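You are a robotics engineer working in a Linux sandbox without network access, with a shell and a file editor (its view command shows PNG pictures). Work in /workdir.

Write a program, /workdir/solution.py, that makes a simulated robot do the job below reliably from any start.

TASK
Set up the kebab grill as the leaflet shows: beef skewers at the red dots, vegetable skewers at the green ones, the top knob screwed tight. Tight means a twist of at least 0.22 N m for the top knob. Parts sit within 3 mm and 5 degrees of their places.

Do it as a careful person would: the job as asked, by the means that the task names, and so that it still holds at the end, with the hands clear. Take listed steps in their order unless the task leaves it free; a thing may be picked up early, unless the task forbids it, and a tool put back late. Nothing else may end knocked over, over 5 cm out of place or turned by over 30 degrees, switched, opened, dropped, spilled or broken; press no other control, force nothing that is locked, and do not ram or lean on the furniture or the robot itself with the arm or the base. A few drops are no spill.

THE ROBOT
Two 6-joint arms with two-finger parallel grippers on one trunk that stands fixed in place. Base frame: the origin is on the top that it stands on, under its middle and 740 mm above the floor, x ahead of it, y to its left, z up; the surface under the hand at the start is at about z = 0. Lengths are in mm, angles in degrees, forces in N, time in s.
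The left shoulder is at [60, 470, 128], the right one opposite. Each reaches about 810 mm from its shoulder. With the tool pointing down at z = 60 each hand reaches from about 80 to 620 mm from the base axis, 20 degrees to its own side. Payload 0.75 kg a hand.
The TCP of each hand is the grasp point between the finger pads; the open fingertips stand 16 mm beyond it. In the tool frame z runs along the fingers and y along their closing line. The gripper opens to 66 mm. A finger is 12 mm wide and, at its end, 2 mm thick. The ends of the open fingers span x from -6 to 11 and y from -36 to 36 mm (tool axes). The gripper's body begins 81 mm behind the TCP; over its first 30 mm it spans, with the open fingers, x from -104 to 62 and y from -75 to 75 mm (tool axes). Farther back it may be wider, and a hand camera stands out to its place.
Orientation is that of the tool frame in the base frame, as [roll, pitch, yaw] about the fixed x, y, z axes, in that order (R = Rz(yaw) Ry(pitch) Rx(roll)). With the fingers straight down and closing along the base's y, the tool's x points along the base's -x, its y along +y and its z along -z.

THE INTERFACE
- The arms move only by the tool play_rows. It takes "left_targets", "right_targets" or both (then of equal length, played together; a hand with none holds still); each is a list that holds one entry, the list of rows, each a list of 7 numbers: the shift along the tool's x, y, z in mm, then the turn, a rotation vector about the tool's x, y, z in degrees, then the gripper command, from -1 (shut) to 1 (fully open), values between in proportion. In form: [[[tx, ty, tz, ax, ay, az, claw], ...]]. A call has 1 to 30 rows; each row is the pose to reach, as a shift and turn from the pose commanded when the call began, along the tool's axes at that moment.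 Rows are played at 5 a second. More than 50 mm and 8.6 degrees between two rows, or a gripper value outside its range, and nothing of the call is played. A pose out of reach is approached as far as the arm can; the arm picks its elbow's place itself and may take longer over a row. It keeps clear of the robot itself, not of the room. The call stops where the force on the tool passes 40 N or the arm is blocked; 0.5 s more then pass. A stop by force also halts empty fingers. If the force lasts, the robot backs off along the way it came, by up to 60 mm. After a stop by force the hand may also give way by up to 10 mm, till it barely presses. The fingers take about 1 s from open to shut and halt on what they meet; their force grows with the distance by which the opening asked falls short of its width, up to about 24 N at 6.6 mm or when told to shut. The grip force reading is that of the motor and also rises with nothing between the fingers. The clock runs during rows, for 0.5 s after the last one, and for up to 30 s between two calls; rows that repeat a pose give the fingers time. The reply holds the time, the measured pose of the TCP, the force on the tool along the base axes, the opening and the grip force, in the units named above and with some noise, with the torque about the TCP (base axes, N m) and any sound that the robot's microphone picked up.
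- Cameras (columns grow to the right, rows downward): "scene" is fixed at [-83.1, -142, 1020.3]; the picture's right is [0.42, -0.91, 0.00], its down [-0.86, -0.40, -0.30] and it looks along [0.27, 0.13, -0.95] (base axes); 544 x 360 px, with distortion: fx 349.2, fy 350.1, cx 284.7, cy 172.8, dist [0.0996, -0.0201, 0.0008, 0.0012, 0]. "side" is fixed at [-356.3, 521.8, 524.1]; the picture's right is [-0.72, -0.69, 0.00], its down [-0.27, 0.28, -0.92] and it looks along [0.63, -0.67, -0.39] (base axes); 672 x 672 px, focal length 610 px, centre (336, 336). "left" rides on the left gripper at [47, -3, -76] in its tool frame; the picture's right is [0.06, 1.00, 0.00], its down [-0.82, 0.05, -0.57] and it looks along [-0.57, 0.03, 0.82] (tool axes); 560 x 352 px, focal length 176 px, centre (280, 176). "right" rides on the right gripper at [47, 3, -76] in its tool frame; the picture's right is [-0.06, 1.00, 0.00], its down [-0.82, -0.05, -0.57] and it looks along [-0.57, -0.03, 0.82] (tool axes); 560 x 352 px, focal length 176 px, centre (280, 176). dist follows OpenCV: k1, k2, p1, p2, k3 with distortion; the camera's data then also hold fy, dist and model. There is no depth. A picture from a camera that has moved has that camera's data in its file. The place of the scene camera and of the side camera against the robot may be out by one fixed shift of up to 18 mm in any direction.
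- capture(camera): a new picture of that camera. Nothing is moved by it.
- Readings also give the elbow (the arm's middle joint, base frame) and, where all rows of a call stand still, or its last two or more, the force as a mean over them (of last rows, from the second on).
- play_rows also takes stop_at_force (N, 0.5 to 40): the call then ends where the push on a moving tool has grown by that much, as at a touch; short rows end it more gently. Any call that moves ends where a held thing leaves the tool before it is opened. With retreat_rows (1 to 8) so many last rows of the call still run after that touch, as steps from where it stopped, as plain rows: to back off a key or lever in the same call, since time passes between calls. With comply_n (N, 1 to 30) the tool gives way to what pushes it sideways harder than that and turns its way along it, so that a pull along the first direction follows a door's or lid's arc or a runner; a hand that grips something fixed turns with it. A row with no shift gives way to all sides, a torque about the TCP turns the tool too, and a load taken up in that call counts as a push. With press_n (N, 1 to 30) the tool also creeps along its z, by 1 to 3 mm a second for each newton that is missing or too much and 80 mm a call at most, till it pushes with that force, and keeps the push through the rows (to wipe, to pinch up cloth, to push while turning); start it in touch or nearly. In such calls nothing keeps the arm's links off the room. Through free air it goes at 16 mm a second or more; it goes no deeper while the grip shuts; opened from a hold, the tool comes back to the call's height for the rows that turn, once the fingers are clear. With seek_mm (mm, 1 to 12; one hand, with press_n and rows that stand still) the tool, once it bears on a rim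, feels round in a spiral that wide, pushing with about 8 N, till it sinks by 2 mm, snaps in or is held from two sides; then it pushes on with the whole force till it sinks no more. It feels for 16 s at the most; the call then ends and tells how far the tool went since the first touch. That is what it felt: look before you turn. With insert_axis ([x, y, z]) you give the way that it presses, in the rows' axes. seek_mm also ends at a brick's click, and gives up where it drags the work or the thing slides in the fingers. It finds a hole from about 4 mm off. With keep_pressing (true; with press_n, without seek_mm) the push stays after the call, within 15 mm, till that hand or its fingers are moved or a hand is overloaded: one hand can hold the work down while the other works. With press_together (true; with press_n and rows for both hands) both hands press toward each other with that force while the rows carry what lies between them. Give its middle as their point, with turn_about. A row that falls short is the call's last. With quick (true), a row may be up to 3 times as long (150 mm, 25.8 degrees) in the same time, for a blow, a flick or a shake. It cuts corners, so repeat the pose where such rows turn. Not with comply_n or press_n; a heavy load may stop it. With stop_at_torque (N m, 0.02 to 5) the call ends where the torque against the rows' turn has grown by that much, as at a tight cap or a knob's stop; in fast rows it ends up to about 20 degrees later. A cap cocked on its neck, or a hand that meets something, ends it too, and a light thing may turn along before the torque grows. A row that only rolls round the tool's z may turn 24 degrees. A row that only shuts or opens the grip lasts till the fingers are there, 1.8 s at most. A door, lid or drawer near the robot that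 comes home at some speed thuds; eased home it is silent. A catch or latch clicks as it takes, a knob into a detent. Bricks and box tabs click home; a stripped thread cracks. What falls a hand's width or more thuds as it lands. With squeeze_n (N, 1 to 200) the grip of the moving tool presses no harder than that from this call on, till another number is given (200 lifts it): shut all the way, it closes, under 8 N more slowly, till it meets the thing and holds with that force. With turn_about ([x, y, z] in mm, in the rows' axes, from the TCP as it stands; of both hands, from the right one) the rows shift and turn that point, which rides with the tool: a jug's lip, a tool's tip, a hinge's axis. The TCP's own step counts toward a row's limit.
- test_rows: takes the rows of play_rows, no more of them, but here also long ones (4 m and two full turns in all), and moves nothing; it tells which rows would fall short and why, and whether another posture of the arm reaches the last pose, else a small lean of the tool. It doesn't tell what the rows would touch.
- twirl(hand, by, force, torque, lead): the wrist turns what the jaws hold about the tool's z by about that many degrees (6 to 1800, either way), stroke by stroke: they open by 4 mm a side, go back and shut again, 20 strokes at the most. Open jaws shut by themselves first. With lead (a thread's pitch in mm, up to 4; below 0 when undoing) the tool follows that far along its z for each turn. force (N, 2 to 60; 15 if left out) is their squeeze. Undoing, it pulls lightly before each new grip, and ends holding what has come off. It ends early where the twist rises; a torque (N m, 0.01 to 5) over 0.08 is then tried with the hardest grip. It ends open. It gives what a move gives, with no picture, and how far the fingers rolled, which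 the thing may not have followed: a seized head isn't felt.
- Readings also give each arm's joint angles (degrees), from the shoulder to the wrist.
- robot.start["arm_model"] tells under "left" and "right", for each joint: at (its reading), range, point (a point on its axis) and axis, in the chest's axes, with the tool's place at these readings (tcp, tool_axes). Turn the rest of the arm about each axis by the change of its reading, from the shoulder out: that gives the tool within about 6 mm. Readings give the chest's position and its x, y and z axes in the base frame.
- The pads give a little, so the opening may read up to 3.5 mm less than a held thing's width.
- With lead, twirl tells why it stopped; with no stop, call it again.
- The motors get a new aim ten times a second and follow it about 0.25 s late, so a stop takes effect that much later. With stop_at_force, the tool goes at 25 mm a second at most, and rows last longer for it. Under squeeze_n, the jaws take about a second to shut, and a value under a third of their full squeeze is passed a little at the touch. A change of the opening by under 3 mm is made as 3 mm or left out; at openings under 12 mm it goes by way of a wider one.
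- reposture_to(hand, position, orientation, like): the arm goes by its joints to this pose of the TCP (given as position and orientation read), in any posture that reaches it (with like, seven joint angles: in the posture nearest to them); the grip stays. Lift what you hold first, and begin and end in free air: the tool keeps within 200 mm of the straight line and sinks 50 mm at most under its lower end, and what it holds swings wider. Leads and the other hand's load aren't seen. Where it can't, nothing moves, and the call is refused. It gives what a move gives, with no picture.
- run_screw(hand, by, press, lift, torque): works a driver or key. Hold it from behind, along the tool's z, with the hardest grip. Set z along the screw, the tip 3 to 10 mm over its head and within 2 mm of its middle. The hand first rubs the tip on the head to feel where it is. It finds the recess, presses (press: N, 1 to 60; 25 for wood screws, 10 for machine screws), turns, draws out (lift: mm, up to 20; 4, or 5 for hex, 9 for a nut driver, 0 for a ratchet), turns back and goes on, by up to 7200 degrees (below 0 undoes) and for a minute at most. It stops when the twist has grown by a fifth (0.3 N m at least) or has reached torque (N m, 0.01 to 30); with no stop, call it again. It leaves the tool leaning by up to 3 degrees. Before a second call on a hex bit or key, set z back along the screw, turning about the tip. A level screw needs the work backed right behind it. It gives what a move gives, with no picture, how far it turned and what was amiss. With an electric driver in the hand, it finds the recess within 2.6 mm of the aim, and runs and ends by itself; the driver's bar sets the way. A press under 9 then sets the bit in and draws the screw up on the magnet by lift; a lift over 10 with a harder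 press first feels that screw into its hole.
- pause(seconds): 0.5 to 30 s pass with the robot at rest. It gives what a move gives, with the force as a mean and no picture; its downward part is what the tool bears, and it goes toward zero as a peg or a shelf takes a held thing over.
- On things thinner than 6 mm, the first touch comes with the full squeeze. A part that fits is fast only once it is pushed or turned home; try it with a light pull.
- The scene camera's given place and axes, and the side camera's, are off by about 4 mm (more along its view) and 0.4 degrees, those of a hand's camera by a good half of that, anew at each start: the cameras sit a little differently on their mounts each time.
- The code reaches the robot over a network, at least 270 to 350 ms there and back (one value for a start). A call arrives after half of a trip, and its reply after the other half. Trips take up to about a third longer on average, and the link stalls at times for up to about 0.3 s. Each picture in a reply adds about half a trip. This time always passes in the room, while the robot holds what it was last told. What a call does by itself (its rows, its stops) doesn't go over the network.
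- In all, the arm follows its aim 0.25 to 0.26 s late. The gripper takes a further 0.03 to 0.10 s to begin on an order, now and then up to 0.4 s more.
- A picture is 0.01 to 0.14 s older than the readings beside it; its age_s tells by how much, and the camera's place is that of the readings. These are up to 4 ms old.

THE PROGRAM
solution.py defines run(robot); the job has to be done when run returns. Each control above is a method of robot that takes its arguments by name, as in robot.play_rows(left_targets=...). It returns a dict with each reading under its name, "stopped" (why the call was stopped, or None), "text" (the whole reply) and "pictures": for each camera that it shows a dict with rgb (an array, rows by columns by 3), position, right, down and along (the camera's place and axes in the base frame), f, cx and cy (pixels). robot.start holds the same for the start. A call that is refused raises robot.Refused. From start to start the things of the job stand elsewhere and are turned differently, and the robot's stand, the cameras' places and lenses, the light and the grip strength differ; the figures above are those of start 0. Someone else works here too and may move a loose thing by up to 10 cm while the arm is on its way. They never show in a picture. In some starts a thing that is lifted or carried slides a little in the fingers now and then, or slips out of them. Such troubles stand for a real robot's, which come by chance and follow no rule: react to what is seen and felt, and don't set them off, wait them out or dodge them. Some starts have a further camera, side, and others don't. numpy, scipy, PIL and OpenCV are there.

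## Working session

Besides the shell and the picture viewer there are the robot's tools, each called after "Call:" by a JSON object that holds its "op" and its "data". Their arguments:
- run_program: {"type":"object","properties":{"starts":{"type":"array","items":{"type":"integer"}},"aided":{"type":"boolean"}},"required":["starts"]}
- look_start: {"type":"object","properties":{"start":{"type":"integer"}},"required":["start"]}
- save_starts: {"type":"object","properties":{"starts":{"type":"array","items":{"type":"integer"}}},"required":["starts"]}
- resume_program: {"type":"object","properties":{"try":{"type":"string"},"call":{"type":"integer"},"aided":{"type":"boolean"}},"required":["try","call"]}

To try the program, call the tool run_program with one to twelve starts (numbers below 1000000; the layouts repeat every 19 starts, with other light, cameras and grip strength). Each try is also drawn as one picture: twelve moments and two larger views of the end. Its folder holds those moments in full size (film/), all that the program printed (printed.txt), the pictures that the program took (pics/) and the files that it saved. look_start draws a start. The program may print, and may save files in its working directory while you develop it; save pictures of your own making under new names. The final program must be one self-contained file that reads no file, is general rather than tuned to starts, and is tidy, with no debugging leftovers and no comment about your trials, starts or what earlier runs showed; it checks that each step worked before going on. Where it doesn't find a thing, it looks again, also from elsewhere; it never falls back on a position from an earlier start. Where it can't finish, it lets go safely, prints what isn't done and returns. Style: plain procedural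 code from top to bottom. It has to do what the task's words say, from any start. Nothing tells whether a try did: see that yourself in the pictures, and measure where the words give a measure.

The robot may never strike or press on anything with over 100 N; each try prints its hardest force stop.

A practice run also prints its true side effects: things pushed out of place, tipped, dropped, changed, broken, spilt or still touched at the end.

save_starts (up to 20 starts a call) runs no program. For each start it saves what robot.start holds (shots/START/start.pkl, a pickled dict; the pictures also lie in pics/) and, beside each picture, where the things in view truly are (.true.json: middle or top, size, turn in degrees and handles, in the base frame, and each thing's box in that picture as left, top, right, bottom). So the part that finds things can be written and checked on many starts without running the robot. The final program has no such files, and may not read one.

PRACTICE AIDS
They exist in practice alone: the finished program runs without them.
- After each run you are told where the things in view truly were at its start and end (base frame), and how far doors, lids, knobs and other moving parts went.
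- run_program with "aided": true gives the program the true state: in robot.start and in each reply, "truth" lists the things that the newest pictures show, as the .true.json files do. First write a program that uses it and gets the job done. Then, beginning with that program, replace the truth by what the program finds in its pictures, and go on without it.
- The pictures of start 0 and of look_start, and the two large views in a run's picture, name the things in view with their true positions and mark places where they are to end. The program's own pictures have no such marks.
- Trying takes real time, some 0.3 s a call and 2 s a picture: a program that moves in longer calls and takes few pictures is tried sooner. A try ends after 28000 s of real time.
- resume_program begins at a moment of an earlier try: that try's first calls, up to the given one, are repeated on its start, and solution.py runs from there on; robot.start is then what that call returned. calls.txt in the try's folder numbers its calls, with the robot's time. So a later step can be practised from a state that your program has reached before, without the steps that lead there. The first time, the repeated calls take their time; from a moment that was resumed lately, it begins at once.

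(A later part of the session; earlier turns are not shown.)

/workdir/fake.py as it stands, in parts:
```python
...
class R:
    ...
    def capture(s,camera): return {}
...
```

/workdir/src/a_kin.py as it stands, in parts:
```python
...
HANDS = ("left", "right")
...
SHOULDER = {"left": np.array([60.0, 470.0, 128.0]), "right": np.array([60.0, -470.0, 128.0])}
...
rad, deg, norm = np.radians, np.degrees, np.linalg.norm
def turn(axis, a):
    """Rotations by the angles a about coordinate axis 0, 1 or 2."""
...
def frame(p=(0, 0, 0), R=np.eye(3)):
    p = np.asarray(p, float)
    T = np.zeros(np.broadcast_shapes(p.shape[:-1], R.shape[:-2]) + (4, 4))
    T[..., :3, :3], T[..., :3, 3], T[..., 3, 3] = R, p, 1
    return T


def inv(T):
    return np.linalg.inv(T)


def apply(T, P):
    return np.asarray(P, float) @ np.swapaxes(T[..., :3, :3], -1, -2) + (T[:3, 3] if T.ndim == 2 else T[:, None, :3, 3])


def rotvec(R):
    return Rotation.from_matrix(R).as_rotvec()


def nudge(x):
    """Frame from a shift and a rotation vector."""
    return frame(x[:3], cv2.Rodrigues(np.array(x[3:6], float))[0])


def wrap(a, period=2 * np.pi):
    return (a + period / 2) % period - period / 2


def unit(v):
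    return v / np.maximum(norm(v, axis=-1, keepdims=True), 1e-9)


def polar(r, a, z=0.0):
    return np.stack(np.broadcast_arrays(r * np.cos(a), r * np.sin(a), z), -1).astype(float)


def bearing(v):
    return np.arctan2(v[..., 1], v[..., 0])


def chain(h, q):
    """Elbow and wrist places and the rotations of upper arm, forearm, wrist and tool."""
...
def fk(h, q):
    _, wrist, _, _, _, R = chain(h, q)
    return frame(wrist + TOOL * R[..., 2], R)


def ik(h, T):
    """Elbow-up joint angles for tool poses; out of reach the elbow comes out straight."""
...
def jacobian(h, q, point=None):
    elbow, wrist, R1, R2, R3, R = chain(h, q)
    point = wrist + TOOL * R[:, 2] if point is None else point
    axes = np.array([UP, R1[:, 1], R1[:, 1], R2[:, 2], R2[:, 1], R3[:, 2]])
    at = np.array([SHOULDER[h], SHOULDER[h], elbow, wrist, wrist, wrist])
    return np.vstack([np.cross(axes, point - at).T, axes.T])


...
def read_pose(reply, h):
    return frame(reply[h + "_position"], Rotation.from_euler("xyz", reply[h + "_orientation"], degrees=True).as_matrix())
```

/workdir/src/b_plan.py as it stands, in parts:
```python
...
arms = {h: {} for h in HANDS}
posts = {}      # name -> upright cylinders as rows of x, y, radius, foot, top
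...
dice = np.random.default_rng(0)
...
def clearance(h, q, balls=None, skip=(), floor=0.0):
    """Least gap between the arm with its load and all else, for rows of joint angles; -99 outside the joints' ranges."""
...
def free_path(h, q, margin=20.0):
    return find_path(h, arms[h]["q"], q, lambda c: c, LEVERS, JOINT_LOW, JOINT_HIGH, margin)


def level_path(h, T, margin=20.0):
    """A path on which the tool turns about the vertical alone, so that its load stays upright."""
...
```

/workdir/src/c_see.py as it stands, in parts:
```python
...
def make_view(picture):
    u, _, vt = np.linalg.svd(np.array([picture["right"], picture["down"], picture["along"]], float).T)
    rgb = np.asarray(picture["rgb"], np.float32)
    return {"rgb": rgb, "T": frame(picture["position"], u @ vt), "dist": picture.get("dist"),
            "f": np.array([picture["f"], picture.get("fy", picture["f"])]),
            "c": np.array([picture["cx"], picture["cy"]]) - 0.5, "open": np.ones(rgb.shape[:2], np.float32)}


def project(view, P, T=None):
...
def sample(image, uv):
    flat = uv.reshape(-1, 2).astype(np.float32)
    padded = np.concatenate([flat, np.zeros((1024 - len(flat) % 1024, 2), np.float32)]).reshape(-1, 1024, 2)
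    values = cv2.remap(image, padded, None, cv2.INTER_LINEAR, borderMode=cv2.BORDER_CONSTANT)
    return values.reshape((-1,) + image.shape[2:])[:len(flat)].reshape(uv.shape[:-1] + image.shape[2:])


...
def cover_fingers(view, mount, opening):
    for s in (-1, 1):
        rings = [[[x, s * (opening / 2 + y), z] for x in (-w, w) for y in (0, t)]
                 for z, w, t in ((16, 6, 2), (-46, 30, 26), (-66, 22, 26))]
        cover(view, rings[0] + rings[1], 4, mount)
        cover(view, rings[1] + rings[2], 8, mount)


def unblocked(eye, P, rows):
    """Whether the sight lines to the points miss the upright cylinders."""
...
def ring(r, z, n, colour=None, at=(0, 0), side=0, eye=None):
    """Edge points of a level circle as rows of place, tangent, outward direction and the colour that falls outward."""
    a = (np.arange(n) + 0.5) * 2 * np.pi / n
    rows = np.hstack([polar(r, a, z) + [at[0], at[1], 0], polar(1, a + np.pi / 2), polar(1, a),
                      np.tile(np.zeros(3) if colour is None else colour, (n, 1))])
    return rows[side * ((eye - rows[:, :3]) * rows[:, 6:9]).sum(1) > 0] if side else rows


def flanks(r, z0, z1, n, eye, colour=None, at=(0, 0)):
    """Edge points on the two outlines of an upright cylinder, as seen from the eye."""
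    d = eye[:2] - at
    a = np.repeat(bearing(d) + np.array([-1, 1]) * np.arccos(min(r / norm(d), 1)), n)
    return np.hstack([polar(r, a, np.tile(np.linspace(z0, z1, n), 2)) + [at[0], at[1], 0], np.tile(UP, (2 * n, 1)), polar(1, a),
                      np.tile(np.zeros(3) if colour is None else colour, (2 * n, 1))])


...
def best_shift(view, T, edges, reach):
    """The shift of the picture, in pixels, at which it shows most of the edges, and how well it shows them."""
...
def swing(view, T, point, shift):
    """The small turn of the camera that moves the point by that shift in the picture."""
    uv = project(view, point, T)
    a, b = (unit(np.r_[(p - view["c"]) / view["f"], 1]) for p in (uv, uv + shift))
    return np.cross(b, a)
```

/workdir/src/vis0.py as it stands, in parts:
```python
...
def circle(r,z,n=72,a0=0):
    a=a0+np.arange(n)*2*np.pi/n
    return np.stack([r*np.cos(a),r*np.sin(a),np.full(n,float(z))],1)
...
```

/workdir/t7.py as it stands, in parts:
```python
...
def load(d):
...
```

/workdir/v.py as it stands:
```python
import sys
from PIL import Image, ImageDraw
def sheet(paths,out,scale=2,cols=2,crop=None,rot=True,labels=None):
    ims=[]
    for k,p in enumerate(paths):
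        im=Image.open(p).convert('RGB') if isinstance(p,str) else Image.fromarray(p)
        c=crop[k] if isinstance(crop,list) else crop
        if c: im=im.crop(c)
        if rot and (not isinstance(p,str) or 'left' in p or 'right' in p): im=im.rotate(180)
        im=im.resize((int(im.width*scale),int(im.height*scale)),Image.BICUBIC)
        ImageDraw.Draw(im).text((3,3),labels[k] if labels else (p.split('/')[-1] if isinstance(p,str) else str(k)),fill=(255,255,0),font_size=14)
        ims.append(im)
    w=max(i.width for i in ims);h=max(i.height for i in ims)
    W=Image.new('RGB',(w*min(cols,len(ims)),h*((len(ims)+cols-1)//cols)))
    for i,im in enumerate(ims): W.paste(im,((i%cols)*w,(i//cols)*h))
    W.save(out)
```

```bash
cd /workdir && cat > t14.py <<'E'
exec(open('src/a_kin.py').read())
import pickle
np.set_printoptions(precision=2,suppress=True,linewidth=200)
for s in (1,4,6):
    B,X,vs=pickle.load(open('runs/004_start%d/kin.pkl'%s,'rb'))
    for h in HANDS:
        V=[v for v in vs if v['h']==h]; M=np.array([v['mount'] for v in V]); m=frame(np.median(M[:,:3,3],0),Rotation.from_matrix(M[:,:3,:3]).mean().as_matrix())
        dq=np.array([deg(ik(h,v['T']@inv(m))-v['q']) for v in V]); print(s,h,m[:3,3],dq.std(0),np.abs(dq).max(0))
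LOG=pickle.load(open('runs/003_start0/log.pkl','rb'))
R=[o for n,k,o,c in LOG if n=='play_rows']
print(R[5]['text'])
for o in R[1:30]:
    print(o['right_position'],o['right_orientation'],o['right_joint angles'],deg(ik('right',read_pose(o,'right'))),o['clock'])
E
python t14.py
```

```text
1 left [ 47.1   -2.6  -76.06] [0.14 0.08 0.11 0.13 0.11 0.14] [0.32 0.24 0.36 0.44 0.31 0.39]
1 right [ 47.08   2.81 -75.54] [0.03 0.04 0.06 0.09 0.08 0.09] [0.08 0.12 0.25 0.29 0.21 0.21]
4 left [ 47.03  -2.89 -76.12] [0.08 0.05 0.09 0.08 0.08 0.09] [0.17 0.16 0.31 0.32 0.17 0.23]
4 right [ 47.03   2.74 -75.55] [0.04 0.08 0.11 0.13 0.15 0.15] [0.12 0.2  0.33 0.39 0.34 0.31]
6 left [ 47.14  -2.96 -76.63] [0.07 0.04 0.1  0.1  0.11 0.12] [0.16 0.15 0.28 0.34 0.26 0.27]
6 right [ 46.93   2.62 -75.31] [0.07 0.09 0.12 0.18 0.12 0.22] [0.23 0.28 0.38 0.51 0.28 0.64]
clock: 10.0
left_position: [290.7, 248.2, 292.8]
left_orientation: [-179.8, 8.7, 130.0]
left_force: [1.4, -2.0, 1.5]
left_moment: [0.04, -0.01, 0.02]
left_opening: 66.1
left_grasp_force: 0.1
left_joint angles: [43.1, -12.1, 0.0, 91.2, 1.3, 92.2, -6.8]
left_elbow: [57.2, 472.8, 434.1]
right_position: [272.6, -163.8, 292.0]
right_orientation: [179.1, 7.7, -129.8]
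right_force: [-1.1, -1.8, -1.3]
right_moment: [0.01, -0.02, 0.04]
right_opening: 66.1
right_grasp_force: 0.0
right_joint angles: [55.1, -1.4, 0.0, 79.8, 0.2, 93.9, 4.9]
right_elbow: [89.9, -427.0, 429.1]
right joints allow a turn about the tool's z of: [170.0, -180.0]
chest position: [-0.0, 0.2, 127.9]
chest axes: [[1.0, 0.0, 0.0], [0.0, 1.0, 0.0], [0.0, 0.0, 1.0]]
[280.2, -166.6, 290.0] [-180.0, 8.2, -130.0] [54.4, -1.4, 0.0, 80.2, -0.6, 93.1, 4.2] [54.36 -1.4  80.2  -0.62 93.03  4.28] 5.7
[279.0, -166.8, 290.2] [179.8, 8.0, -130.1] [54.4, -1.4, 0.0, 80.2, -0.4, 93.3, 4.3] [54.39 -1.43 80.18 -0.43 93.27  4.42] 6.8
[276.2, -166.3, 289.9] [179.6, 7.7, -130.2] [54.7, -1.4, 0.0, 80.2, -0.2, 93.6, 4.8] [54.69 -1.49 80.27 -0.26 93.51  4.83] 7.9
[274.7, -165.4, 291.8] [179.2, 7.7, -130.1] [54.7, -1.4, 0.0, 79.9, 0.2, 93.9, 4.8] [54.74 -1.46 79.87  0.15 93.85  4.81] 9.0
[272.6, -163.8, 292.0] [179.1, 7.7, -129.8] [55.1, -1.4, 0.0, 79.8, 0.2, 93.9, 4.9] [55.1  -1.44 79.81  0.24 93.88  4.87] 10.0
[271.1, -162.5, 290.8] [178.7, 7.3, -130.0] [55.2, -1.2, 0.0, 79.7, 0.7, 94.1, 5.2] [55.19 -1.19 79.72  0.64 94.08  5.19] 11.2
[268.7, -160.2, 290.4] [178.3, 7.0, -130.1] [55.5, -0.9, 0.0, 79.4, 1.1, 94.4, 5.6] [55.49 -0.92 79.46  1.01 94.33  5.63] 12.3
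[266.6, -158.8, 290.0] [178.2, 6.5, -129.9] [55.8, -0.5, 0.0, 79.0, 1.1, 94.9, 5.7] [55.81 -0.6  79.12  1.15 94.83  5.77] 13.3
[267.6, -157.1, 290.4] [178.2, 7.0, -129.9] [55.8, -0.5, 0.0, 79.0, 1.1, 94.4, 5.7] [55.86 -0.54 79.01  1.09 94.39  5.8 ] 14.5
[268.6, -157.1, 289.9] [178.3, 7.1, -129.9] [55.8, -0.5, 0.0, 79.1, 1.0, 94.3, 5.7] [55.78 -0.51 79.08  0.99 94.2   5.71] 15.6
[270.5, -158.4, 289.9] [178.5, 7.2, -129.8] [55.5, -0.5, 0.0, 79.1, 0.9, 94.2, 5.3] [55.52 -0.57 79.15  0.83 94.11  5.34] 16.7
[272.8, -160.0, 289.3] [179.0, 7.5, -129.8] [55.4, -0.8, 0.0, 79.5, 0.4, 93.7, 5.1] [55.36 -0.77 79.53  0.32 93.68  5.14] 18.0
[274.1, -161.0, 289.1] [179.1, 7.5, -129.7] [55.2, -0.8, 0.0, 79.5, 0.2, 93.7, 4.8] [55.14 -0.79 79.59  0.27 93.65  4.82] 19.0
[276.6, -162.9, 289.8] [179.6, 7.8, -129.7] [54.9, -1.0, 0.0, 79.8, -0.2, 93.4, 4.6] [54.93 -0.97 79.69 -0.23 93.47  4.57] 20.1
[278.6, -164.6, 289.5] [179.6, 7.9, -130.1] [54.6, -1.1, 0.0, 79.9, -0.3, 93.4, 4.5] [54.53 -1.09 79.9  -0.24 93.28  4.57] 21.2
[280.2, -166.4, 290.3] [-180.0, 8.3, -129.8] [54.4, -1.5, 0.0, 80.2, -0.6, 93.0, 4.1] [54.37 -1.43 80.18 -0.6  92.97  4.09] 22.3
[282.9, -169.1, 291.0] [-179.8, 8.5, -129.9] [53.9, -1.6, 0.0, 80.3, -0.7, 92.9, 3.6] [53.87 -1.65 80.32 -0.76 92.86  3.69] 23.6
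[282.9, -170.2, 291.6] [-179.6, 8.9, -129.7] [53.9, -2.1, 0.0, 80.7, -1.0, 92.5, 3.5] [53.88 -2.07 80.74 -0.95 92.47  3.49] 24.6
[284.6, -172.2, 292.2] [-179.2, 9.3, -129.9] [53.7, -2.4, 0.0, 81.1, -1.3, 92.2, 3.5] [53.72 -2.42 81.08 -1.38 92.11  3.52] 25.8
[287.1, -174.6, 292.1] [-179.2, 9.4, -130.1] [53.2, -2.5, 0.0, 81.2, -1.4, 92.1, 3.2] [53.16 -2.58 81.29 -1.33 91.95  3.17] 26.9
[288.0, -175.9, 293.1] [-178.8, 9.7, -130.0] [53.2, -2.8, 0.0, 81.5, -1.8, 91.8, 3.1] [53.14 -2.83 81.43 -1.73 91.78  3.05] 27.9
[289.5, -177.0, 293.6] [-178.5, 10.1, -129.9] [53.0, -3.1, 0.0, 81.7, -2.0, 91.4, 2.8] [53.01 -3.08 81.66 -2.01 91.4   2.81] 28.9
[291.9, -179.3, 293.2] [-178.4, 10.1, -129.9] [52.5, -3.2, 0.0, 81.8, -2.1, 91.3, 2.3] [52.5  -3.16 81.84 -2.02 91.3   2.32] 30.1
[292.4, -180.7, 294.3] [-178.1, 10.6, -129.7] [52.5, -3.6, 0.0, 82.2, -2.3, 91.0, 2.0] [52.46 -3.62 82.22 -2.3  90.88  2.09] 31.1
[291.9, -181.8, 293.9] [-178.0, 10.3, -129.8] [52.5, -3.6, 0.0, 82.2, -2.4, 91.2, 2.1] [52.48 -3.65 82.29 -2.41 91.14  2.19] 32.3
[291.8, -182.0, 294.0] [-178.1, 10.3, -130.2] [52.5, -3.6, 0.0, 82.2, -2.4, 91.3, 2.5] [52.45 -3.68 82.31 -2.37 91.17  2.56] 33.4
[290.2, -180.5, 294.3] [-178.4, 10.3, -130.1] [52.6, -3.7, 0.0, 82.2, -2.1, 91.3, 2.6] [52.64 -3.64 82.2  -2.09 91.23  2.65] 34.6
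[287.0, -180.7, 293.9] [-178.5, 9.7, -130.1] [52.9, -3.6, 0.0, 82.2, -2.0, 91.8, 2.9] [52.97 -3.65 82.21 -2.02 91.83  2.97] 35.9
[285.9, -179.7, 293.7] [-178.8, 9.7, -130.3] [53.1, -3.6, 0.0, 82.2, -1.7, 91.8, 3.2] [53.07 -3.64 82.24 -1.77 91.79  3.27] 36.9
```

```bash
cd /workdir
cat > src/d_move.py <<'E'
# ---------------------------------------------------------------- moving

bot = {}
FULL = 66.0
PARK = {"left": rad([10, -45, 105, 0, 95, 0]), "right": rad([-10, -45, 105, 0, 95, 0])}
GIVE = rad([0, 0.18, 0.19, 0.85, 0.55, 0])
STICK = rad([0.25, 0.22, 0.42, 0.15, 0.08, 0.25])


def trouble(why):
    raise RuntimeError(why)


def note_reply(reply):
    bot["reply"] = reply
    for h, arm in arms.items():
        arm["q"] = ik(h, read_pose(reply, h)) + arm["offset"]
        arm["T"] = fk(h, arm["q"])
        arm["opening"] = reply[h + "_opening"]


def call(name, **arguments):
    reply = getattr(bot["robot"], name)(**arguments)
    note_reply(reply)
    return reply


def weight_torques(h, q):
    elbow, wrist, _, _, _, R = chain(h, q)
    masses = ((0.8, 0.35 * SHOULDER[h] + 0.65 * elbow, 2), (0.32, 0.67 * elbow + 0.33 * wrist, 3),
              (0.41, 0.15 * elbow + 0.85 * wrist, 4), (0.67, wrist + 98 * R[:, 2] - 8 * R[:, 0], 6))
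    return sum(-0.00981 * m * jacobian(h, q, p)[2] * (np.arange(6) < n) for m, p, n in masses)


def motor_aim(h, q):
    """What the motors must be told for the joints to get to q, against sag and friction."""
    arm = arms[h]
    arm["way"] = np.clip(arm["way"] + (q - arm["goal"]) / rad(0.12), -1, 1)
    arm["goal"] = q
    load = weight_torques(h, q)
    return q - arm["offset"] - GIVE * load + arm["way"] * (STICK + [0, rad(0.065) * abs(load[1]), 0, 0, 0, 0]) + arm["trim"]


def play(h, qs, opening=None, **options):
    """Plays joint angles as rows; the grip goes to the opening, or stays."""
    arm = arms[h]
    arm["grip"] = arm["grip"] if opening is None else float(np.clip(2 * opening / FULL - 1, -1, 1))
    poses = fk(h, np.array([motor_aim(h, q) for q in qs]))
    steps = inv(arm["told"]) @ poses
    rows = np.c_[steps[:, :3, 3], deg(rotvec(steps[:, :3, :3])), np.full(len(steps), arm["grip"])]
    reply = call("play_rows", **{h + "_targets": [rows.tolist()]}, **options)
    arm["told"] = poses[-1]
    if reply["stopped"]:
        forget_aim(h)
    return reply["stopped"]


def forget_aim(h):
    """After a stop the motors' aim is known only roughly."""
    arm = arms[h]
    arm.update(goal=arm["q"], way=np.zeros(6), trim=np.zeros(6), sure=False)
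    arm["told"] = fk(h, motor_aim(h, arm["q"]))


def renew_aim(h):
    """Gives the motors a known aim where the arm stands, which must be in free air."""
    forget_aim(h)
    T = arms[h]["told"]
    call("reposture_to", hand=h, position=T[:3, 3].tolist(),
         orientation=Rotation.from_matrix(T[:3, :3]).as_euler("xyz", degrees=True).tolist())
    arms[h]["sure"] = True


def follow(h, path, pace=1.0, **options):
    """Moves along rows of joint angles, with soft starts and stops; returns why it was stopped, if it was."""
    T = fk(h, path)
    cost = np.maximum.reduce([norm(np.diff(T[:, :3, 3], axis=0), axis=1) / 33, np.abs(np.diff(path, axis=0)).max(1) / rad(8),
                              norm(rotvec(np.swapaxes(T[:-1, :3, :3], 1, 2) @ T[1:, :3, :3]), axis=1) / rad(6.2)])
    s = np.r_[0, np.cumsum(cost / pace + 1e-9)]
    calls = int(np.ceil(s[-1] / 25))
    for i in range(calls):
        length = s[-1] / calls
        n = int(np.ceil(length)) + (2 if length > 1.5 else 0)
        w = np.minimum(np.minimum(np.arange(n), np.arange(n)[::-1]) + 1, 3)
        t = (i + np.cumsum(w) / w.sum()) * length
        stopped = play(h, np.stack([np.interp(t, s, path[:, j]) for j in range(6)], 1), **options)
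        if stopped:
            return stopped
    return None


def line(h, A, B, step=4.0):
    """Joint angles along the straight way between two tool poses."""
    spin = rotvec(B[:3, :3] @ A[:3, :3].T)
    t = np.linspace(0, 1, int(max(norm(B[:3, 3] - A[:3, 3]), 150 * norm(spin)) / step) + 2)[:, None]
    return ik(h, frame(A[:3, 3] + t * (B[:3, 3] - A[:3, 3]), Rotation.from_rotvec(t * spin).as_matrix() @ A[:3, :3]))


def glide(h, T, pace=0.4, **options):
    return follow(h, line(h, fk(h, arms[h]["goal"]), T), pace, **options)


def raised(T, dz):
    return frame([0, 0, dz]) @ T


def miss_at(h, point):
    """How far a point of the tool is from where it was sent."""
    return apply(fk(h, arms[h]["goal"]), point) - apply(arms[h]["T"], point)


def trim_wrist(h, point, gain=0.7):
    """Has the next rows cancel the level miss of a point of the tool, mostly by the wrist, whose joints stick least."""
    arm = arms[h]
    ease = np.array([0.12, 0.05, 0.05, 1, 1, 0.3])
    J = jacobian(h, arm["q"], apply(arm["T"], point))
    J = np.vstack([J[:2], 0.1 * J[2:3], 25 * J[3:]]) * ease
    arm["trim"] = arm["trim"] + gain * ease * np.linalg.solve(J.T @ J + 400 * np.eye(6), J[:2].T @ miss_at(h, point)[:2])


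def settle(h, point=(0, 0, 0), within=1.0, tries=5):
    """Repeats the aim with corrections till a point of the tool is where it was sent."""
    arm = arms[h]
    for _ in range(tries):
        miss, lag = miss_at(h, point), arm["goal"] - arm["q"]
        if norm(miss[:2]) < within and abs(miss[2]) < 1.5 * within + 0.5:
            return True
        if norm(miss[:2]) > 3 or abs(miss[2]) > 1.5 * within + 0.5:
            far = np.abs(lag) > rad(0.15)
            arm["way"] = np.where(far, np.sign(lag), arm["way"])
            arm["trim"] = np.clip(arm["trim"] + 0.8 * lag * far, -0.04, 0.04)
        else:
            trim_wrist(h, point)
        if play(h, [arm["goal"]]):
            return False
    return False


def travel(h, q, margin=20.0, level=False):
    """Moves to the joint angles on a clear path; False if there is none."""
    arm = arms[h]
    if not arm["sure"]:
        renew_aim(h)
    path = level_path(h, fk(h, q), margin) if level else free_path(h, q, margin)
    if path is None:
        return False
    arm["trim"] = np.zeros(6)
    stopped = follow(h, path, 0.7 if len(arm["load"]) else 1.0)
    if stopped:
        trouble("a move was stopped: " + str(stopped))
    return True


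def set_grip(h, opening, rows=3, **options):
    return play(h, [arms[h]["goal"]] * rows, opening, **options)


def park(h):
    if np.abs(arms[h]["goal"] - PARK[h]).max() > 0.02 and not (travel(h, PARK[h], 25) or travel(h, PARK[h], 10)):
        trouble("the %s arm has no clear way back" % h)


def look(camera):
    """A new picture; that of a hand comes with the hand's pose and with the fingers marked as unseen."""
    view = make_view(bot["robot"].capture(camera=camera)["pictures"][camera])
    if camera in HANDS:
        arm = arms[camera]
        view.update(hand=camera, read=ik(camera, view["T"] @ inv(arm["given mount"])))
        place_view(view)
        cover_fingers(view, arm["mount"], arm["opening"])
    return view


def place_view(view):
    arm = arms[view["hand"]]
    view["tool"] = fk(view["hand"], view["read"] + arm["offset"])
    view["T"] = view["tool"] @ arm["mount"]


def viewpoints(h, target, eyes, rolls, dip=14.0):
    """Joint angles that put the hand's camera at the eyes, with the target in the open part of the picture."""
    ahead = unit(target - eyes)
    R = turn(2, bearing(ahead)) @ turn(1, np.arccos(ahead[:, 2])) @ turn(2, rolls) @ turn(0, rad(-dip))
    return ik(h, frame(eyes, R) @ inv(arms[h]["mount"]))


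def wake(robot):
    bot["robot"] = robot
    for h, arm in arms.items():
        mount = inv(read_pose(robot.start, h)) @ make_view(robot.start["pictures"][h])["T"]
        arm.update({"given mount": mount, "mount": mount, "offset": np.zeros(6), "load": np.zeros((0, 4)), "grip": 1.0})
    note_reply(robot.start)
    for h in HANDS:
        forget_aim(h)


E
python - <<'E'
import pickle,numpy as np
exec(open('/workdir/src/a_kin.py').read())
for s in range(19):
    st=pickle.load(open('/workdir/shots/%d/start.pkl'%s,'rb'))
    import json,glob
    th={}
    for f in glob.glob('/workdir/shots/%d/pics/*.true.json'%s):
        for t in json.load(open(f))['things']: th[(t['name'],tuple(t['centre']))]=t
    b=[k[1] for k in th if 'base' in k[0]][0]
    print(s,b[:2],[int(norm(np.array(b[:2])-SHOULDER[h][:2])) for h in HANDS],st['left_position'],st['right_position'],[deg(ik(h,read_pose(st,h))[2]).round() for h in HANDS], list(st['pictures']))
E
```

```text
0 (310.0, -8.0) [539, 525] [301.0, 185.8, 241.0] [278.3, -73.1, 282.8] [np.float64(84.0), np.float64(46.0)] ['scene', 'right', 'left', 'side']
1 (229.0, 104.0) [403, 598] [413.3, 395.3, 241.4] [287.1, -20.2, 239.0] [np.float64(86.0), np.float64(32.0)] ['scene', 'right', 'left', 'side']
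2 (240.0, 50.0) [456, 550] [303.3, 181.9, 240.9] [321.3, -145.2, 240.4] [np.float64(82.0), np.float64(71.0)] ['scene', 'right', 'left', 'side']
3 (318.0, 8.0) [529, 543] [308.7, 172.3, 240.6] [274.0, -88.3, 289.2] [np.float64(80.0), np.float64(51.0)] ['scene', 'right', 'left', 'side']
4 (270.0, 69.0) [452, 578] [290.6, 202.5, 271.0] [285.5, -38.9, 265.2] [np.float64(82.0), np.float64(32.0)] ['scene', 'right', 'left', 'side']
5 (273.0, -16.0) [530, 501] [302.5, 183.3, 240.6] [339.5, -92.3, 239.0] [np.float64(83.0), np.float64(52.0)] ['scene', 'right', 'left', 'side']
6 (238.0, 12.0) [491, 513] [326.2, 136.0, 240.2] [334.1, -110.2, 239.7] [np.float64(68.0), np.float64(60.0)] ['scene', 'right', 'left', 'side']
7 (310.0, 40.0) [497, 567] [325.1, 264.3, 281.2] [339.1, -92.8, 239.9] [np.float64(83.0), np.float64(53.0)] ['scene', 'right', 'left', 'side']
8 (248.0, 83.0) [430, 584] [309.1, 171.5, 240.7] [343.5, -75.3, 239.4] [np.float64(79.0), np.float64(44.0)] ['scene', 'right', 'left', 'side']
9 (289.0, 22.0) [503, 542] [312.0, 165.6, 240.5] [340.4, -89.7, 239.1] [np.float64(78.0), np.float64(51.0)] ['scene', 'right', 'left', 'side']
10 (245.0, 89.0) [423, 588] [439.2, 408.1, 240.5] [285.2, -26.6, 238.9] [np.float64(81.0), np.float64(37.0)] ['scene', 'right', 'left', 'side']
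11 (280.0, 12.0) [508, 529] [310.9, 167.4, 240.8] [332.0, -119.1, 272.3] [np.float64(78.0), np.float64(54.0)] ['scene', 'right', 'left', 'side']
12 (310.0, -10.0) [541, 523] [327.1, 135.1, 268.4] [324.4, -134.5, 240.2] [np.float64(61.0), np.float64(68.0)] ['scene', 'right', 'left', 'side']
13 (316.0, 28.0) [510, 559] [285.6, 210.1, 294.2] [280.8, -64.0, 268.6] [np.float64(78.0), np.float64(46.0)] ['scene', 'right', 'left', 'side']
14 (279.0, 21.0) [499, 537] [314.5, 161.5, 240.7] [274.2, -87.6, 270.2] [np.float64(76.0), np.float64(57.0)] ['scene', 'right', 'left', 'side']
15 (232.0, 80.0) [426, 576] [266.6, 234.5, 335.9] [286.4, -25.9, 238.6] [np.float64(74.0), np.float64(36.0)] ['scene', 'right', 'left', 'side']
16 (296.0, 19.0) [509, 542] [307.0, 175.1, 241.1] [333.8, -111.5, 239.9] [np.float64(80.0), np.float64(60.0)] ['scene', 'right', 'left', 'side']
17 (295.0, -14.0) [538, 512] [323.0, 143.6, 240.6] [338.7, -94.0, 239.2] [np.float64(71.0), np.float64(53.0)] ['scene', 'right', 'left', 'side']
18 (234.0, 17.0) [485, 517] [353.9, 222.0, 240.5] [338.6, -96.1, 239.2] [np.float64(80.0), np.float64(54.0)] ['scene', 'right', 'left', 'side']
```

```bash
cd /workdir && cat > src/e_cal.py <<'E'
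# ---------------------------------------------------------------- the base, and setting the arms right against it

PLATE, RIM, DOTS, PEGS, POST_TOP, STUD_TOP = 46.0, 101.0, 93.9, 64.0, 220.0, 254.0
grill = {"T": np.eye(4), "on": {"post": [[0, 0, 12, 0, POST_TOP]]}}


def base_edges(T, dots=True):
    eye = T[:3, 3]
    edges = [ring(RIM + 0.2, PLATE, 90, LIGHT, side=1, eye=eye), ring(RIM - 0.3, PLATE, 90, 0.7 * COOL + 0.6 * LIGHT, side=-1, eye=eye)]
    if len(grill["on"]) == 1:
        edges += [flanks(12, 60, 205, 12, eye), ring(12, PLATE, 16, side=1, eye=eye)]
    if dots:
        edges += [ring(5.4, PLATE, 14, RED * (1.5 if k % 2 else -1.5), polar(DOTS, k * np.pi / 3)) for k in range(6)]
    edges = np.vstack(edges)
    return edges[unblocked(eye, edges[:, :3], np.vstack(list(grill["on"].values())) - [0, 0, 0.2, 0, 0])]


def dot_angle(view, T):
    """How far the green dots are turned from the base's x axis."""
    a = rad(np.arange(360))
    uv = project(view, polar(np.array([[DOTS - 2], [DOTS], [DOTS + 2]]), a, PLATE), T)
    seen = sample(view["open"], uv) > 0.99
    red = sample(view["rgb"], uv) @ RED
    red = np.clip((red - np.median(red[seen] if seen.any() else 0)) * seen, -25, 25).sum(0).reshape(3, 120).sum(0)
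    return wrap(rad(np.argmax(ndimage.uniform_filter1d(np.roll(red, 60) - red, 6, mode="wrap"))), rad(120))


def sight_base(view, rough):
    """The camera's pose against the base and how sure it is, from one picture; None if the base isn't seen."""
    start, middle, best = inv(grill["T"]) @ view["T"], np.array([0, 0, PLATE]), (0.55, None)
    spread = [15, 15, 15, 0.08, 0.08, 0.08]
    for roll in rad([0, -4, 4, -8, 8] if rough else [0]):
        T = start
        if rough:
            T = T @ nudge(np.r_[0, 0, 0, roll * unit(apply(inv(T), middle))])
            T = T @ nudge(np.r_[0, 0, 0, swing(view, T, middle, best_shift(view, T, base_edges(T, False), 36)[0])])
            T = T @ nudge(fit([(view, lambda x: T @ nudge(x), lambda C: base_edges(C, False))], np.zeros(6), spread, (8, 6, 4, 3, 2))[0])
            T = frame(R=turn(2, -dot_angle(view, T))) @ T
        x, H, share, _ = fit([(view, lambda x: T @ nudge(x), base_edges)], np.zeros(6), spread)
        if share > best[0]:
            doubt = 2 * np.linalg.inv(H + np.diag(np.power(spread, -2.0))) + np.diag([0.09] * 3 + [2e-6] * 3)
            best = (share, (T @ nudge(x), np.linalg.inv(np.linalg.cholesky(doubt))))
        if share > 0.75:
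            break
    return best[1]


def solve_arms(views, guess):
    """Joint offsets, camera mounts and the base's place that fit all sights of the base; returns the misfit of each."""
    spread = np.r_[25, 25, 3, 2.0, np.tile(np.r_[rad([1.5, 0.5, 0.6, 3, 3, 3]), 2, 2, 2, rad([0.25] * 3)], 2)]

    def unpack(u):
        x = u * spread
        return guess @ nudge(np.r_[x[:3], 0, 0, x[3]]), {
            h: (p[:6], arms[h]["given mount"] @ nudge(p[6:])) for h, p in zip(HANDS, x[4:].reshape(2, 12))}

    def misfit(u):
        B, own = unpack(u)
        E = np.array([inv(B @ v["sight"][0]) @ fk(v["hand"], v["read"] + own[v["hand"]][0]) @ own[v["hand"]][1] for v in views])
        return np.einsum("kij,kj->ki", np.array([v["sight"][1] for v in views]), np.c_[E[:, :3, 3], rotvec(E[:, :3, :3])])

    u = least_squares(lambda u: np.r_[misfit(u).ravel(), u], np.zeros(28), max_nfev=8).x
    u = least_squares(lambda u: np.r_[misfit(u).ravel(), u], u, loss="soft_l1", f_scale=2, max_nfev=12).x
    grill["T"], own = unpack(u)
    for h, (offset, mount) in own.items():
        arms[h]["goal"] = arms[h]["goal"] + offset - arms[h]["offset"]
        arms[h].update(offset=offset, mount=mount)
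    for view in views:
        place_view(view)
    return np.sqrt((misfit(u) ** 2).mean(1))


def mark_base(room=0.0):
    rows = np.array([[0, 0, 103, 0, PLATE], [0, 0, 4, 0, STUD_TOP]] + [[*polar(PEGS, k * np.pi / 3)[:2], 4, 0, PLATE + 13] for k in range(6)], float)
    for name, group in [("base", rows), *grill["on"].items()]:
        group = np.array(group, float)
        posts[name] = np.c_[apply(grill["T"], group[:, :3] * [1, 1, 0])[:, :2], group[:, 2] + room, group[:, 3:] + grill["T"][2, 3]]


def calibrate(count=9):
    """Looks at the base from many sides with both hands, to learn where the hands truly are."""
    views, guess = [], grill["T"]
    for h in HANDS:
        taken = []
        for attempt in range(count + 6):
            sure = len(taken) >= 3
            middle = apply(grill["T"], [0, 0, PLATE + 25])
            eyes = middle + polar(dice.uniform(50, 230, 400), dice.uniform(-np.pi, np.pi, 400), dice.uniform(130 if sure else 230, 330, 400))
            qs = viewpoints(h, middle, eyes, dice.uniform(-np.pi, np.pi, 400))
            qs = qs[clearance(h, qs) > (32 if sure else 45)]
            if not len(qs):
                continue
            novelty = norm((qs[:, None] - np.array(taken or [arms[h]["q"]])) * [2, 1.5, 1.5, 1, 1.5, 0.5], axis=-1).min(1)
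            q = qs[np.argmax(novelty) if taken else np.argmin(novelty)]
            if not travel(h, q, 28 if sure else 40):
                continue
            view = look(h)
            view["sight"] = sight_base(view, True)
            if view["sight"] is not None:
                taken.append(q)
                views.append(view)
                solve_arms(views, guess)
                note_reply(bot["reply"])
                mark_base(0 if len(views) > 2 else 15)
            if len(taken) == count:
                break
        if len(taken) < 5:
            trouble("the %s hand's camera doesn't find the base" % h)
        park(h)
    for view in views:
        view["sight"] = sight_base(view, False) or view["sight"]
    solve_arms(views, guess)
    note_reply(bot["reply"])
    mark_base()
    return views


E
cat > lib.py <<'E'
import glob,pickle,sys,time
exec(''.join(open(f).read() for f in sorted(glob.glob('/workdir/src/[a-h]_*.py'))))
from v import sheet
np.set_printoptions(precision=2,suppress=True,linewidth=200)
def draw(v,T,e,scale=3,crop=None,dim=True):
    im=cv2.resize(np.clip(v['rgb']*((0.7+0.3*v['open'][...,None]) if dim else 1),0,255).astype(np.uint8),None,fx=scale,fy=scale,interpolation=cv2.INTER_CUBIC)
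    if e is not None and len(e):
        for p in (project(v,e[:,:3],T)+.5)*scale-.5: cv2.circle(im,(int(round(p[0])),int(round(p[1]))),1 if scale>2 else 0,(255,0,255),-1)
    if crop is not None:
        pad=400*scale; im=np.pad(im,((pad,pad),(pad,pad),(0,0))); x0,y0=[int(np.clip(c,-380,700)*scale)+pad for c in crop[:2]]
        im=im[y0:y0+int((crop[3]-crop[1])*scale),x0:x0+int((crop[2]-crop[0])*scale)]
    return np.ascontiguousarray(im)
E
cat > t15.py <<'E'
exec(open('lib.py').read())
for s in (1,4,6):
    B,X,vs=pickle.load(open('runs/004_start%d/kin.pkl'%s,'rb'))
    st=pickle.load(open('runs/004_start%d/log.pkl'%s,'rb'))[0][2]
    class R: start=st
    wake(R); grill['T']=guess=frame([15,-15,0])@B@frame(R=turn(2,1.0))
    t0=time.time(); ok=[]
    for v in vs:
        v.update(hand=v['h'],read=ik(v['h'],v['T']@inv(arms[v['h']]['given mount']))); place_view(v)
    for v in vs:
        grill['T']=guess
        v['sight']=sight_base(v,True)
        if v['sight'] is not None:
            T=v['sight'][0]; a=wrap(bearing((T@inv(v['Tk']))[:3,0]),2*np.pi); k=np.round(a/rad(120)); v['sight']=(frame(R=turn(2,-k*rad(120)))@T,v['sight'][1]); ok.append(v)
    print(s,len(ok),time.time()-t0); guess=B
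    m=solve_arms(ok,guess); print(m.round(1))
    for v in vs: v['sight']=sight_base(v,False) or v['sight']
    m=solve_arms(vs,guess); print(m.round(1),grill['T'][:3,3]-B[:3,3])
    ref={h:(arms[h]['offset'].copy(),arms[h]['mount'].copy()) for h in HANDS}; Bref=grill['T']
    for h in HANDS: print(deg(ref[h][0]),ref[h][1][:3,3]-arms[h]['given mount'][:3,3])
    for n,zmin in ((5,0),(7,0),(9,0),(7,250)):
        E=[]
        for rep in range(4):
            sub=[]
            for h in HANDS:
                c=[v for v in vs if v['h']==h and v['T'][2,3]>zmin]; sub+=[c[i] for i in dice.permutation(len(c))[:n]]
            solve_arms(sub,guess)
            for h in HANDS:
                for v in vs:
                    if v['h']==h:
                        # error of base place as measured by own camera, against the tool
                        d=(arms[h]['mount']@inv(v['Tk']))@np.array([0,0,60,1])-(ref[h][1]@inv(v['Tk']))@np.array([0,0,60,1])
                        a=inv(grill['T'])@fk(h,v['read']+arms[h]['offset']); b=inv(Bref)@fk(h,v['read']+ref[h][0])
                        E.append(np.r_[d[:3],(a-b)[:3,3],deg(rotvec(a[:3,:3]@b[:3,:3].T))])
        print(n,zmin,np.sqrt((np.array(E)**2).mean(0)))
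E
time python t15.py
```

```text
1 44 4.607248544692993
[1.6 1.2 0.7 0.9 0.6 0.5 0.8 0.7 0.3 0.5 0.7 0.5 0.4 0.6 0.6 0.9 0.8 0.7 0.4 0.5 0.6 0.7 0.7 0.6 0.4 0.5 0.7 0.7 0.3 0.4 1.1 0.7 0.5 0.6 0.8 0.5 0.5 0.7 0.4 0.6 0.8 0.6 1.1 0.6]
[1.6 1.2 0.7 0.9 0.6 0.5 0.7 0.8 0.3 0.4 0.7 0.5 0.4 0.6 0.6 0.9 0.9 0.7 0.4 0.5 0.6 0.6 0.7 0.6 0.4 0.5 0.7 0.7 0.3 0.4 1.1 0.7 0.5 0.6 0.8 0.4 0.5 0.7 0.4 0.6 0.8 0.6 1.2 0.6] [ 5.97 -1.45 -1.31]
[-0.13 -0.01  0.53 -0.29 -2.94 -0.23] [-2.12  0.27  1.26]
[ 0.32  0.09 -0.29 -1.95 -0.65 -0.49] [-2.19 -0.1   1.26]
5 0 [0.14 0.16 0.46 0.41 0.35 0.55 0.05 0.04 0.06]
7 0 [0.09 0.13 0.27 0.22 0.2  0.19 0.03 0.02 0.05]
9 0 [0.08 0.1  0.27 0.15 0.21 0.21 0.03 0.03 0.03]
7 250 [0.09 0.12 0.24 0.13 0.25 0.19 0.04 0.03 0.05]
4 43 3.5573832988739014
[0.5 0.8 0.4 0.3 0.3 0.6 0.3 0.4 0.6 0.5 0.4 0.3 0.8 0.2 0.3 0.5 0.3 0.5 0.7 1.  0.6 0.5 0.6 0.7 0.9 0.6 0.3 0.5 0.2 0.6 0.5 0.6 0.7 0.5 0.6 0.6 0.7 0.7 0.7 0.3 0.5 1.1 0.5]Traceback (most recent call last):
  File "/workdir/t15.py", line 18, in <module>
    m=solve_arms(vs,guess); print(m.round(1),grill['T'][:3,3]-B[:3,3])
  File "<string>", line 679, in solve_arms
    return func(*args, **kwargs)
    vector_fun = VectorFunction(
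        fun_wrapped,
    ...<6 lines>...
        workers=workers
    )
    self._update_fun()
    ~~~~~~~~~~~~~~~~^^
    self.f = self.fun_wrapped(xp_copy(self.x))
             ~~~~~~~~~~~~~~~~^^^^^^^^^^^^^^^^^
    return np.atleast_1d(self.fun(x))
                         ~~~~~~~~^^^
    return self.f(x, *self.args, **self.kwargs)
           ~~~~~~^^^^^^^^^^^^^^^^^^^^^^^^^^^^^^
  File "<string>", line 679, in <lambda>
  File "<string>", line 676, in misfit
TypeError: 'NoneType' object is not subscriptable

real	0m21.540s
user	0m20.510s
sys	0m1.039s
```

```bash
cd /workdir && cat > t16.py <<'E'
exec(open('lib.py').read())
CELL=2.5
GX,GY=np.meshgrid(np.arange(750,-100,-CELL),np.arange(560,-560,-CELL),indexing='ij')
def tint(rgb):
    L=np.log(rgb+6); return np.stack([L[...,0]-L[...,2],L[...,0]+L[...,2]-2*L[...,1]],-1)
ims=[]
for s in (0,1,2,4,5,9,10,11,12,13,14,17):
    st=pickle.load(open('shots/%d/start.pkl'%s,'rb')); v=make_view(st['pictures']['scene'])
    top=sample(v['rgb'],project(v,np.stack([GX,GY,0*GX+10],-1))); t=tint(top)
    c=t[(GX>0)&(GX<500)&(np.abs(GY)<400)]; c=c[c[:,0]>np.percentile(c[:,0],55)]; w=np.median(c,0)
    pl=t[top.sum(-1)>np.percentile(top.sum(-1),98.5)]
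    print(s,w,c.std(0),np.median(pl,0))
    d=t-w
    ims.append(np.clip(np.stack([-d[...,0]*450+40,-d[...,0]*450+40,np.abs(d[...,1])*400+40-d[...,0]*450],-1),0,255).astype(np.uint8))
sheet(ims,'view/a.png',1,4,rot=False)
E
python t16.py
```

```text
0 [ 0.38 -0.04] [0.09 0.12] [-0.02  0.01]
1 [ 0.37 -0.05] [0.05 0.09] [-0.01  0.  ]
2 [ 0.38 -0.1 ] [0.07 0.07] [0.01 0.  ]
4 [ 0.48 -0.1 ] [0.06 0.09] [ 0.06 -0.01]
5 [ 0.35 -0.06] [0.08 0.11] [-0.01  0.  ]
9 [ 0.46 -0.07] [0.09 0.11] [ 0.11 -0.01]
10 [ 0.42 -0.06] [0.1  0.14] [-0.01 -0.01]
11 [ 0.42 -0.11] [0.04 0.07] [ 0.   -0.01]
12 [ 0.31 -0.1 ] [0.05 0.09] [-0.07 -0.04]
13 [ 0.35 -0.08] [0.09 0.13] [-0.01  0.02]
14 [ 0.35 -0.02] [0.05 0.08] [-0.02  0.01]
17 [ 0.37 -0.13] [0.11 0.14] [-0.03 -0.04]
```

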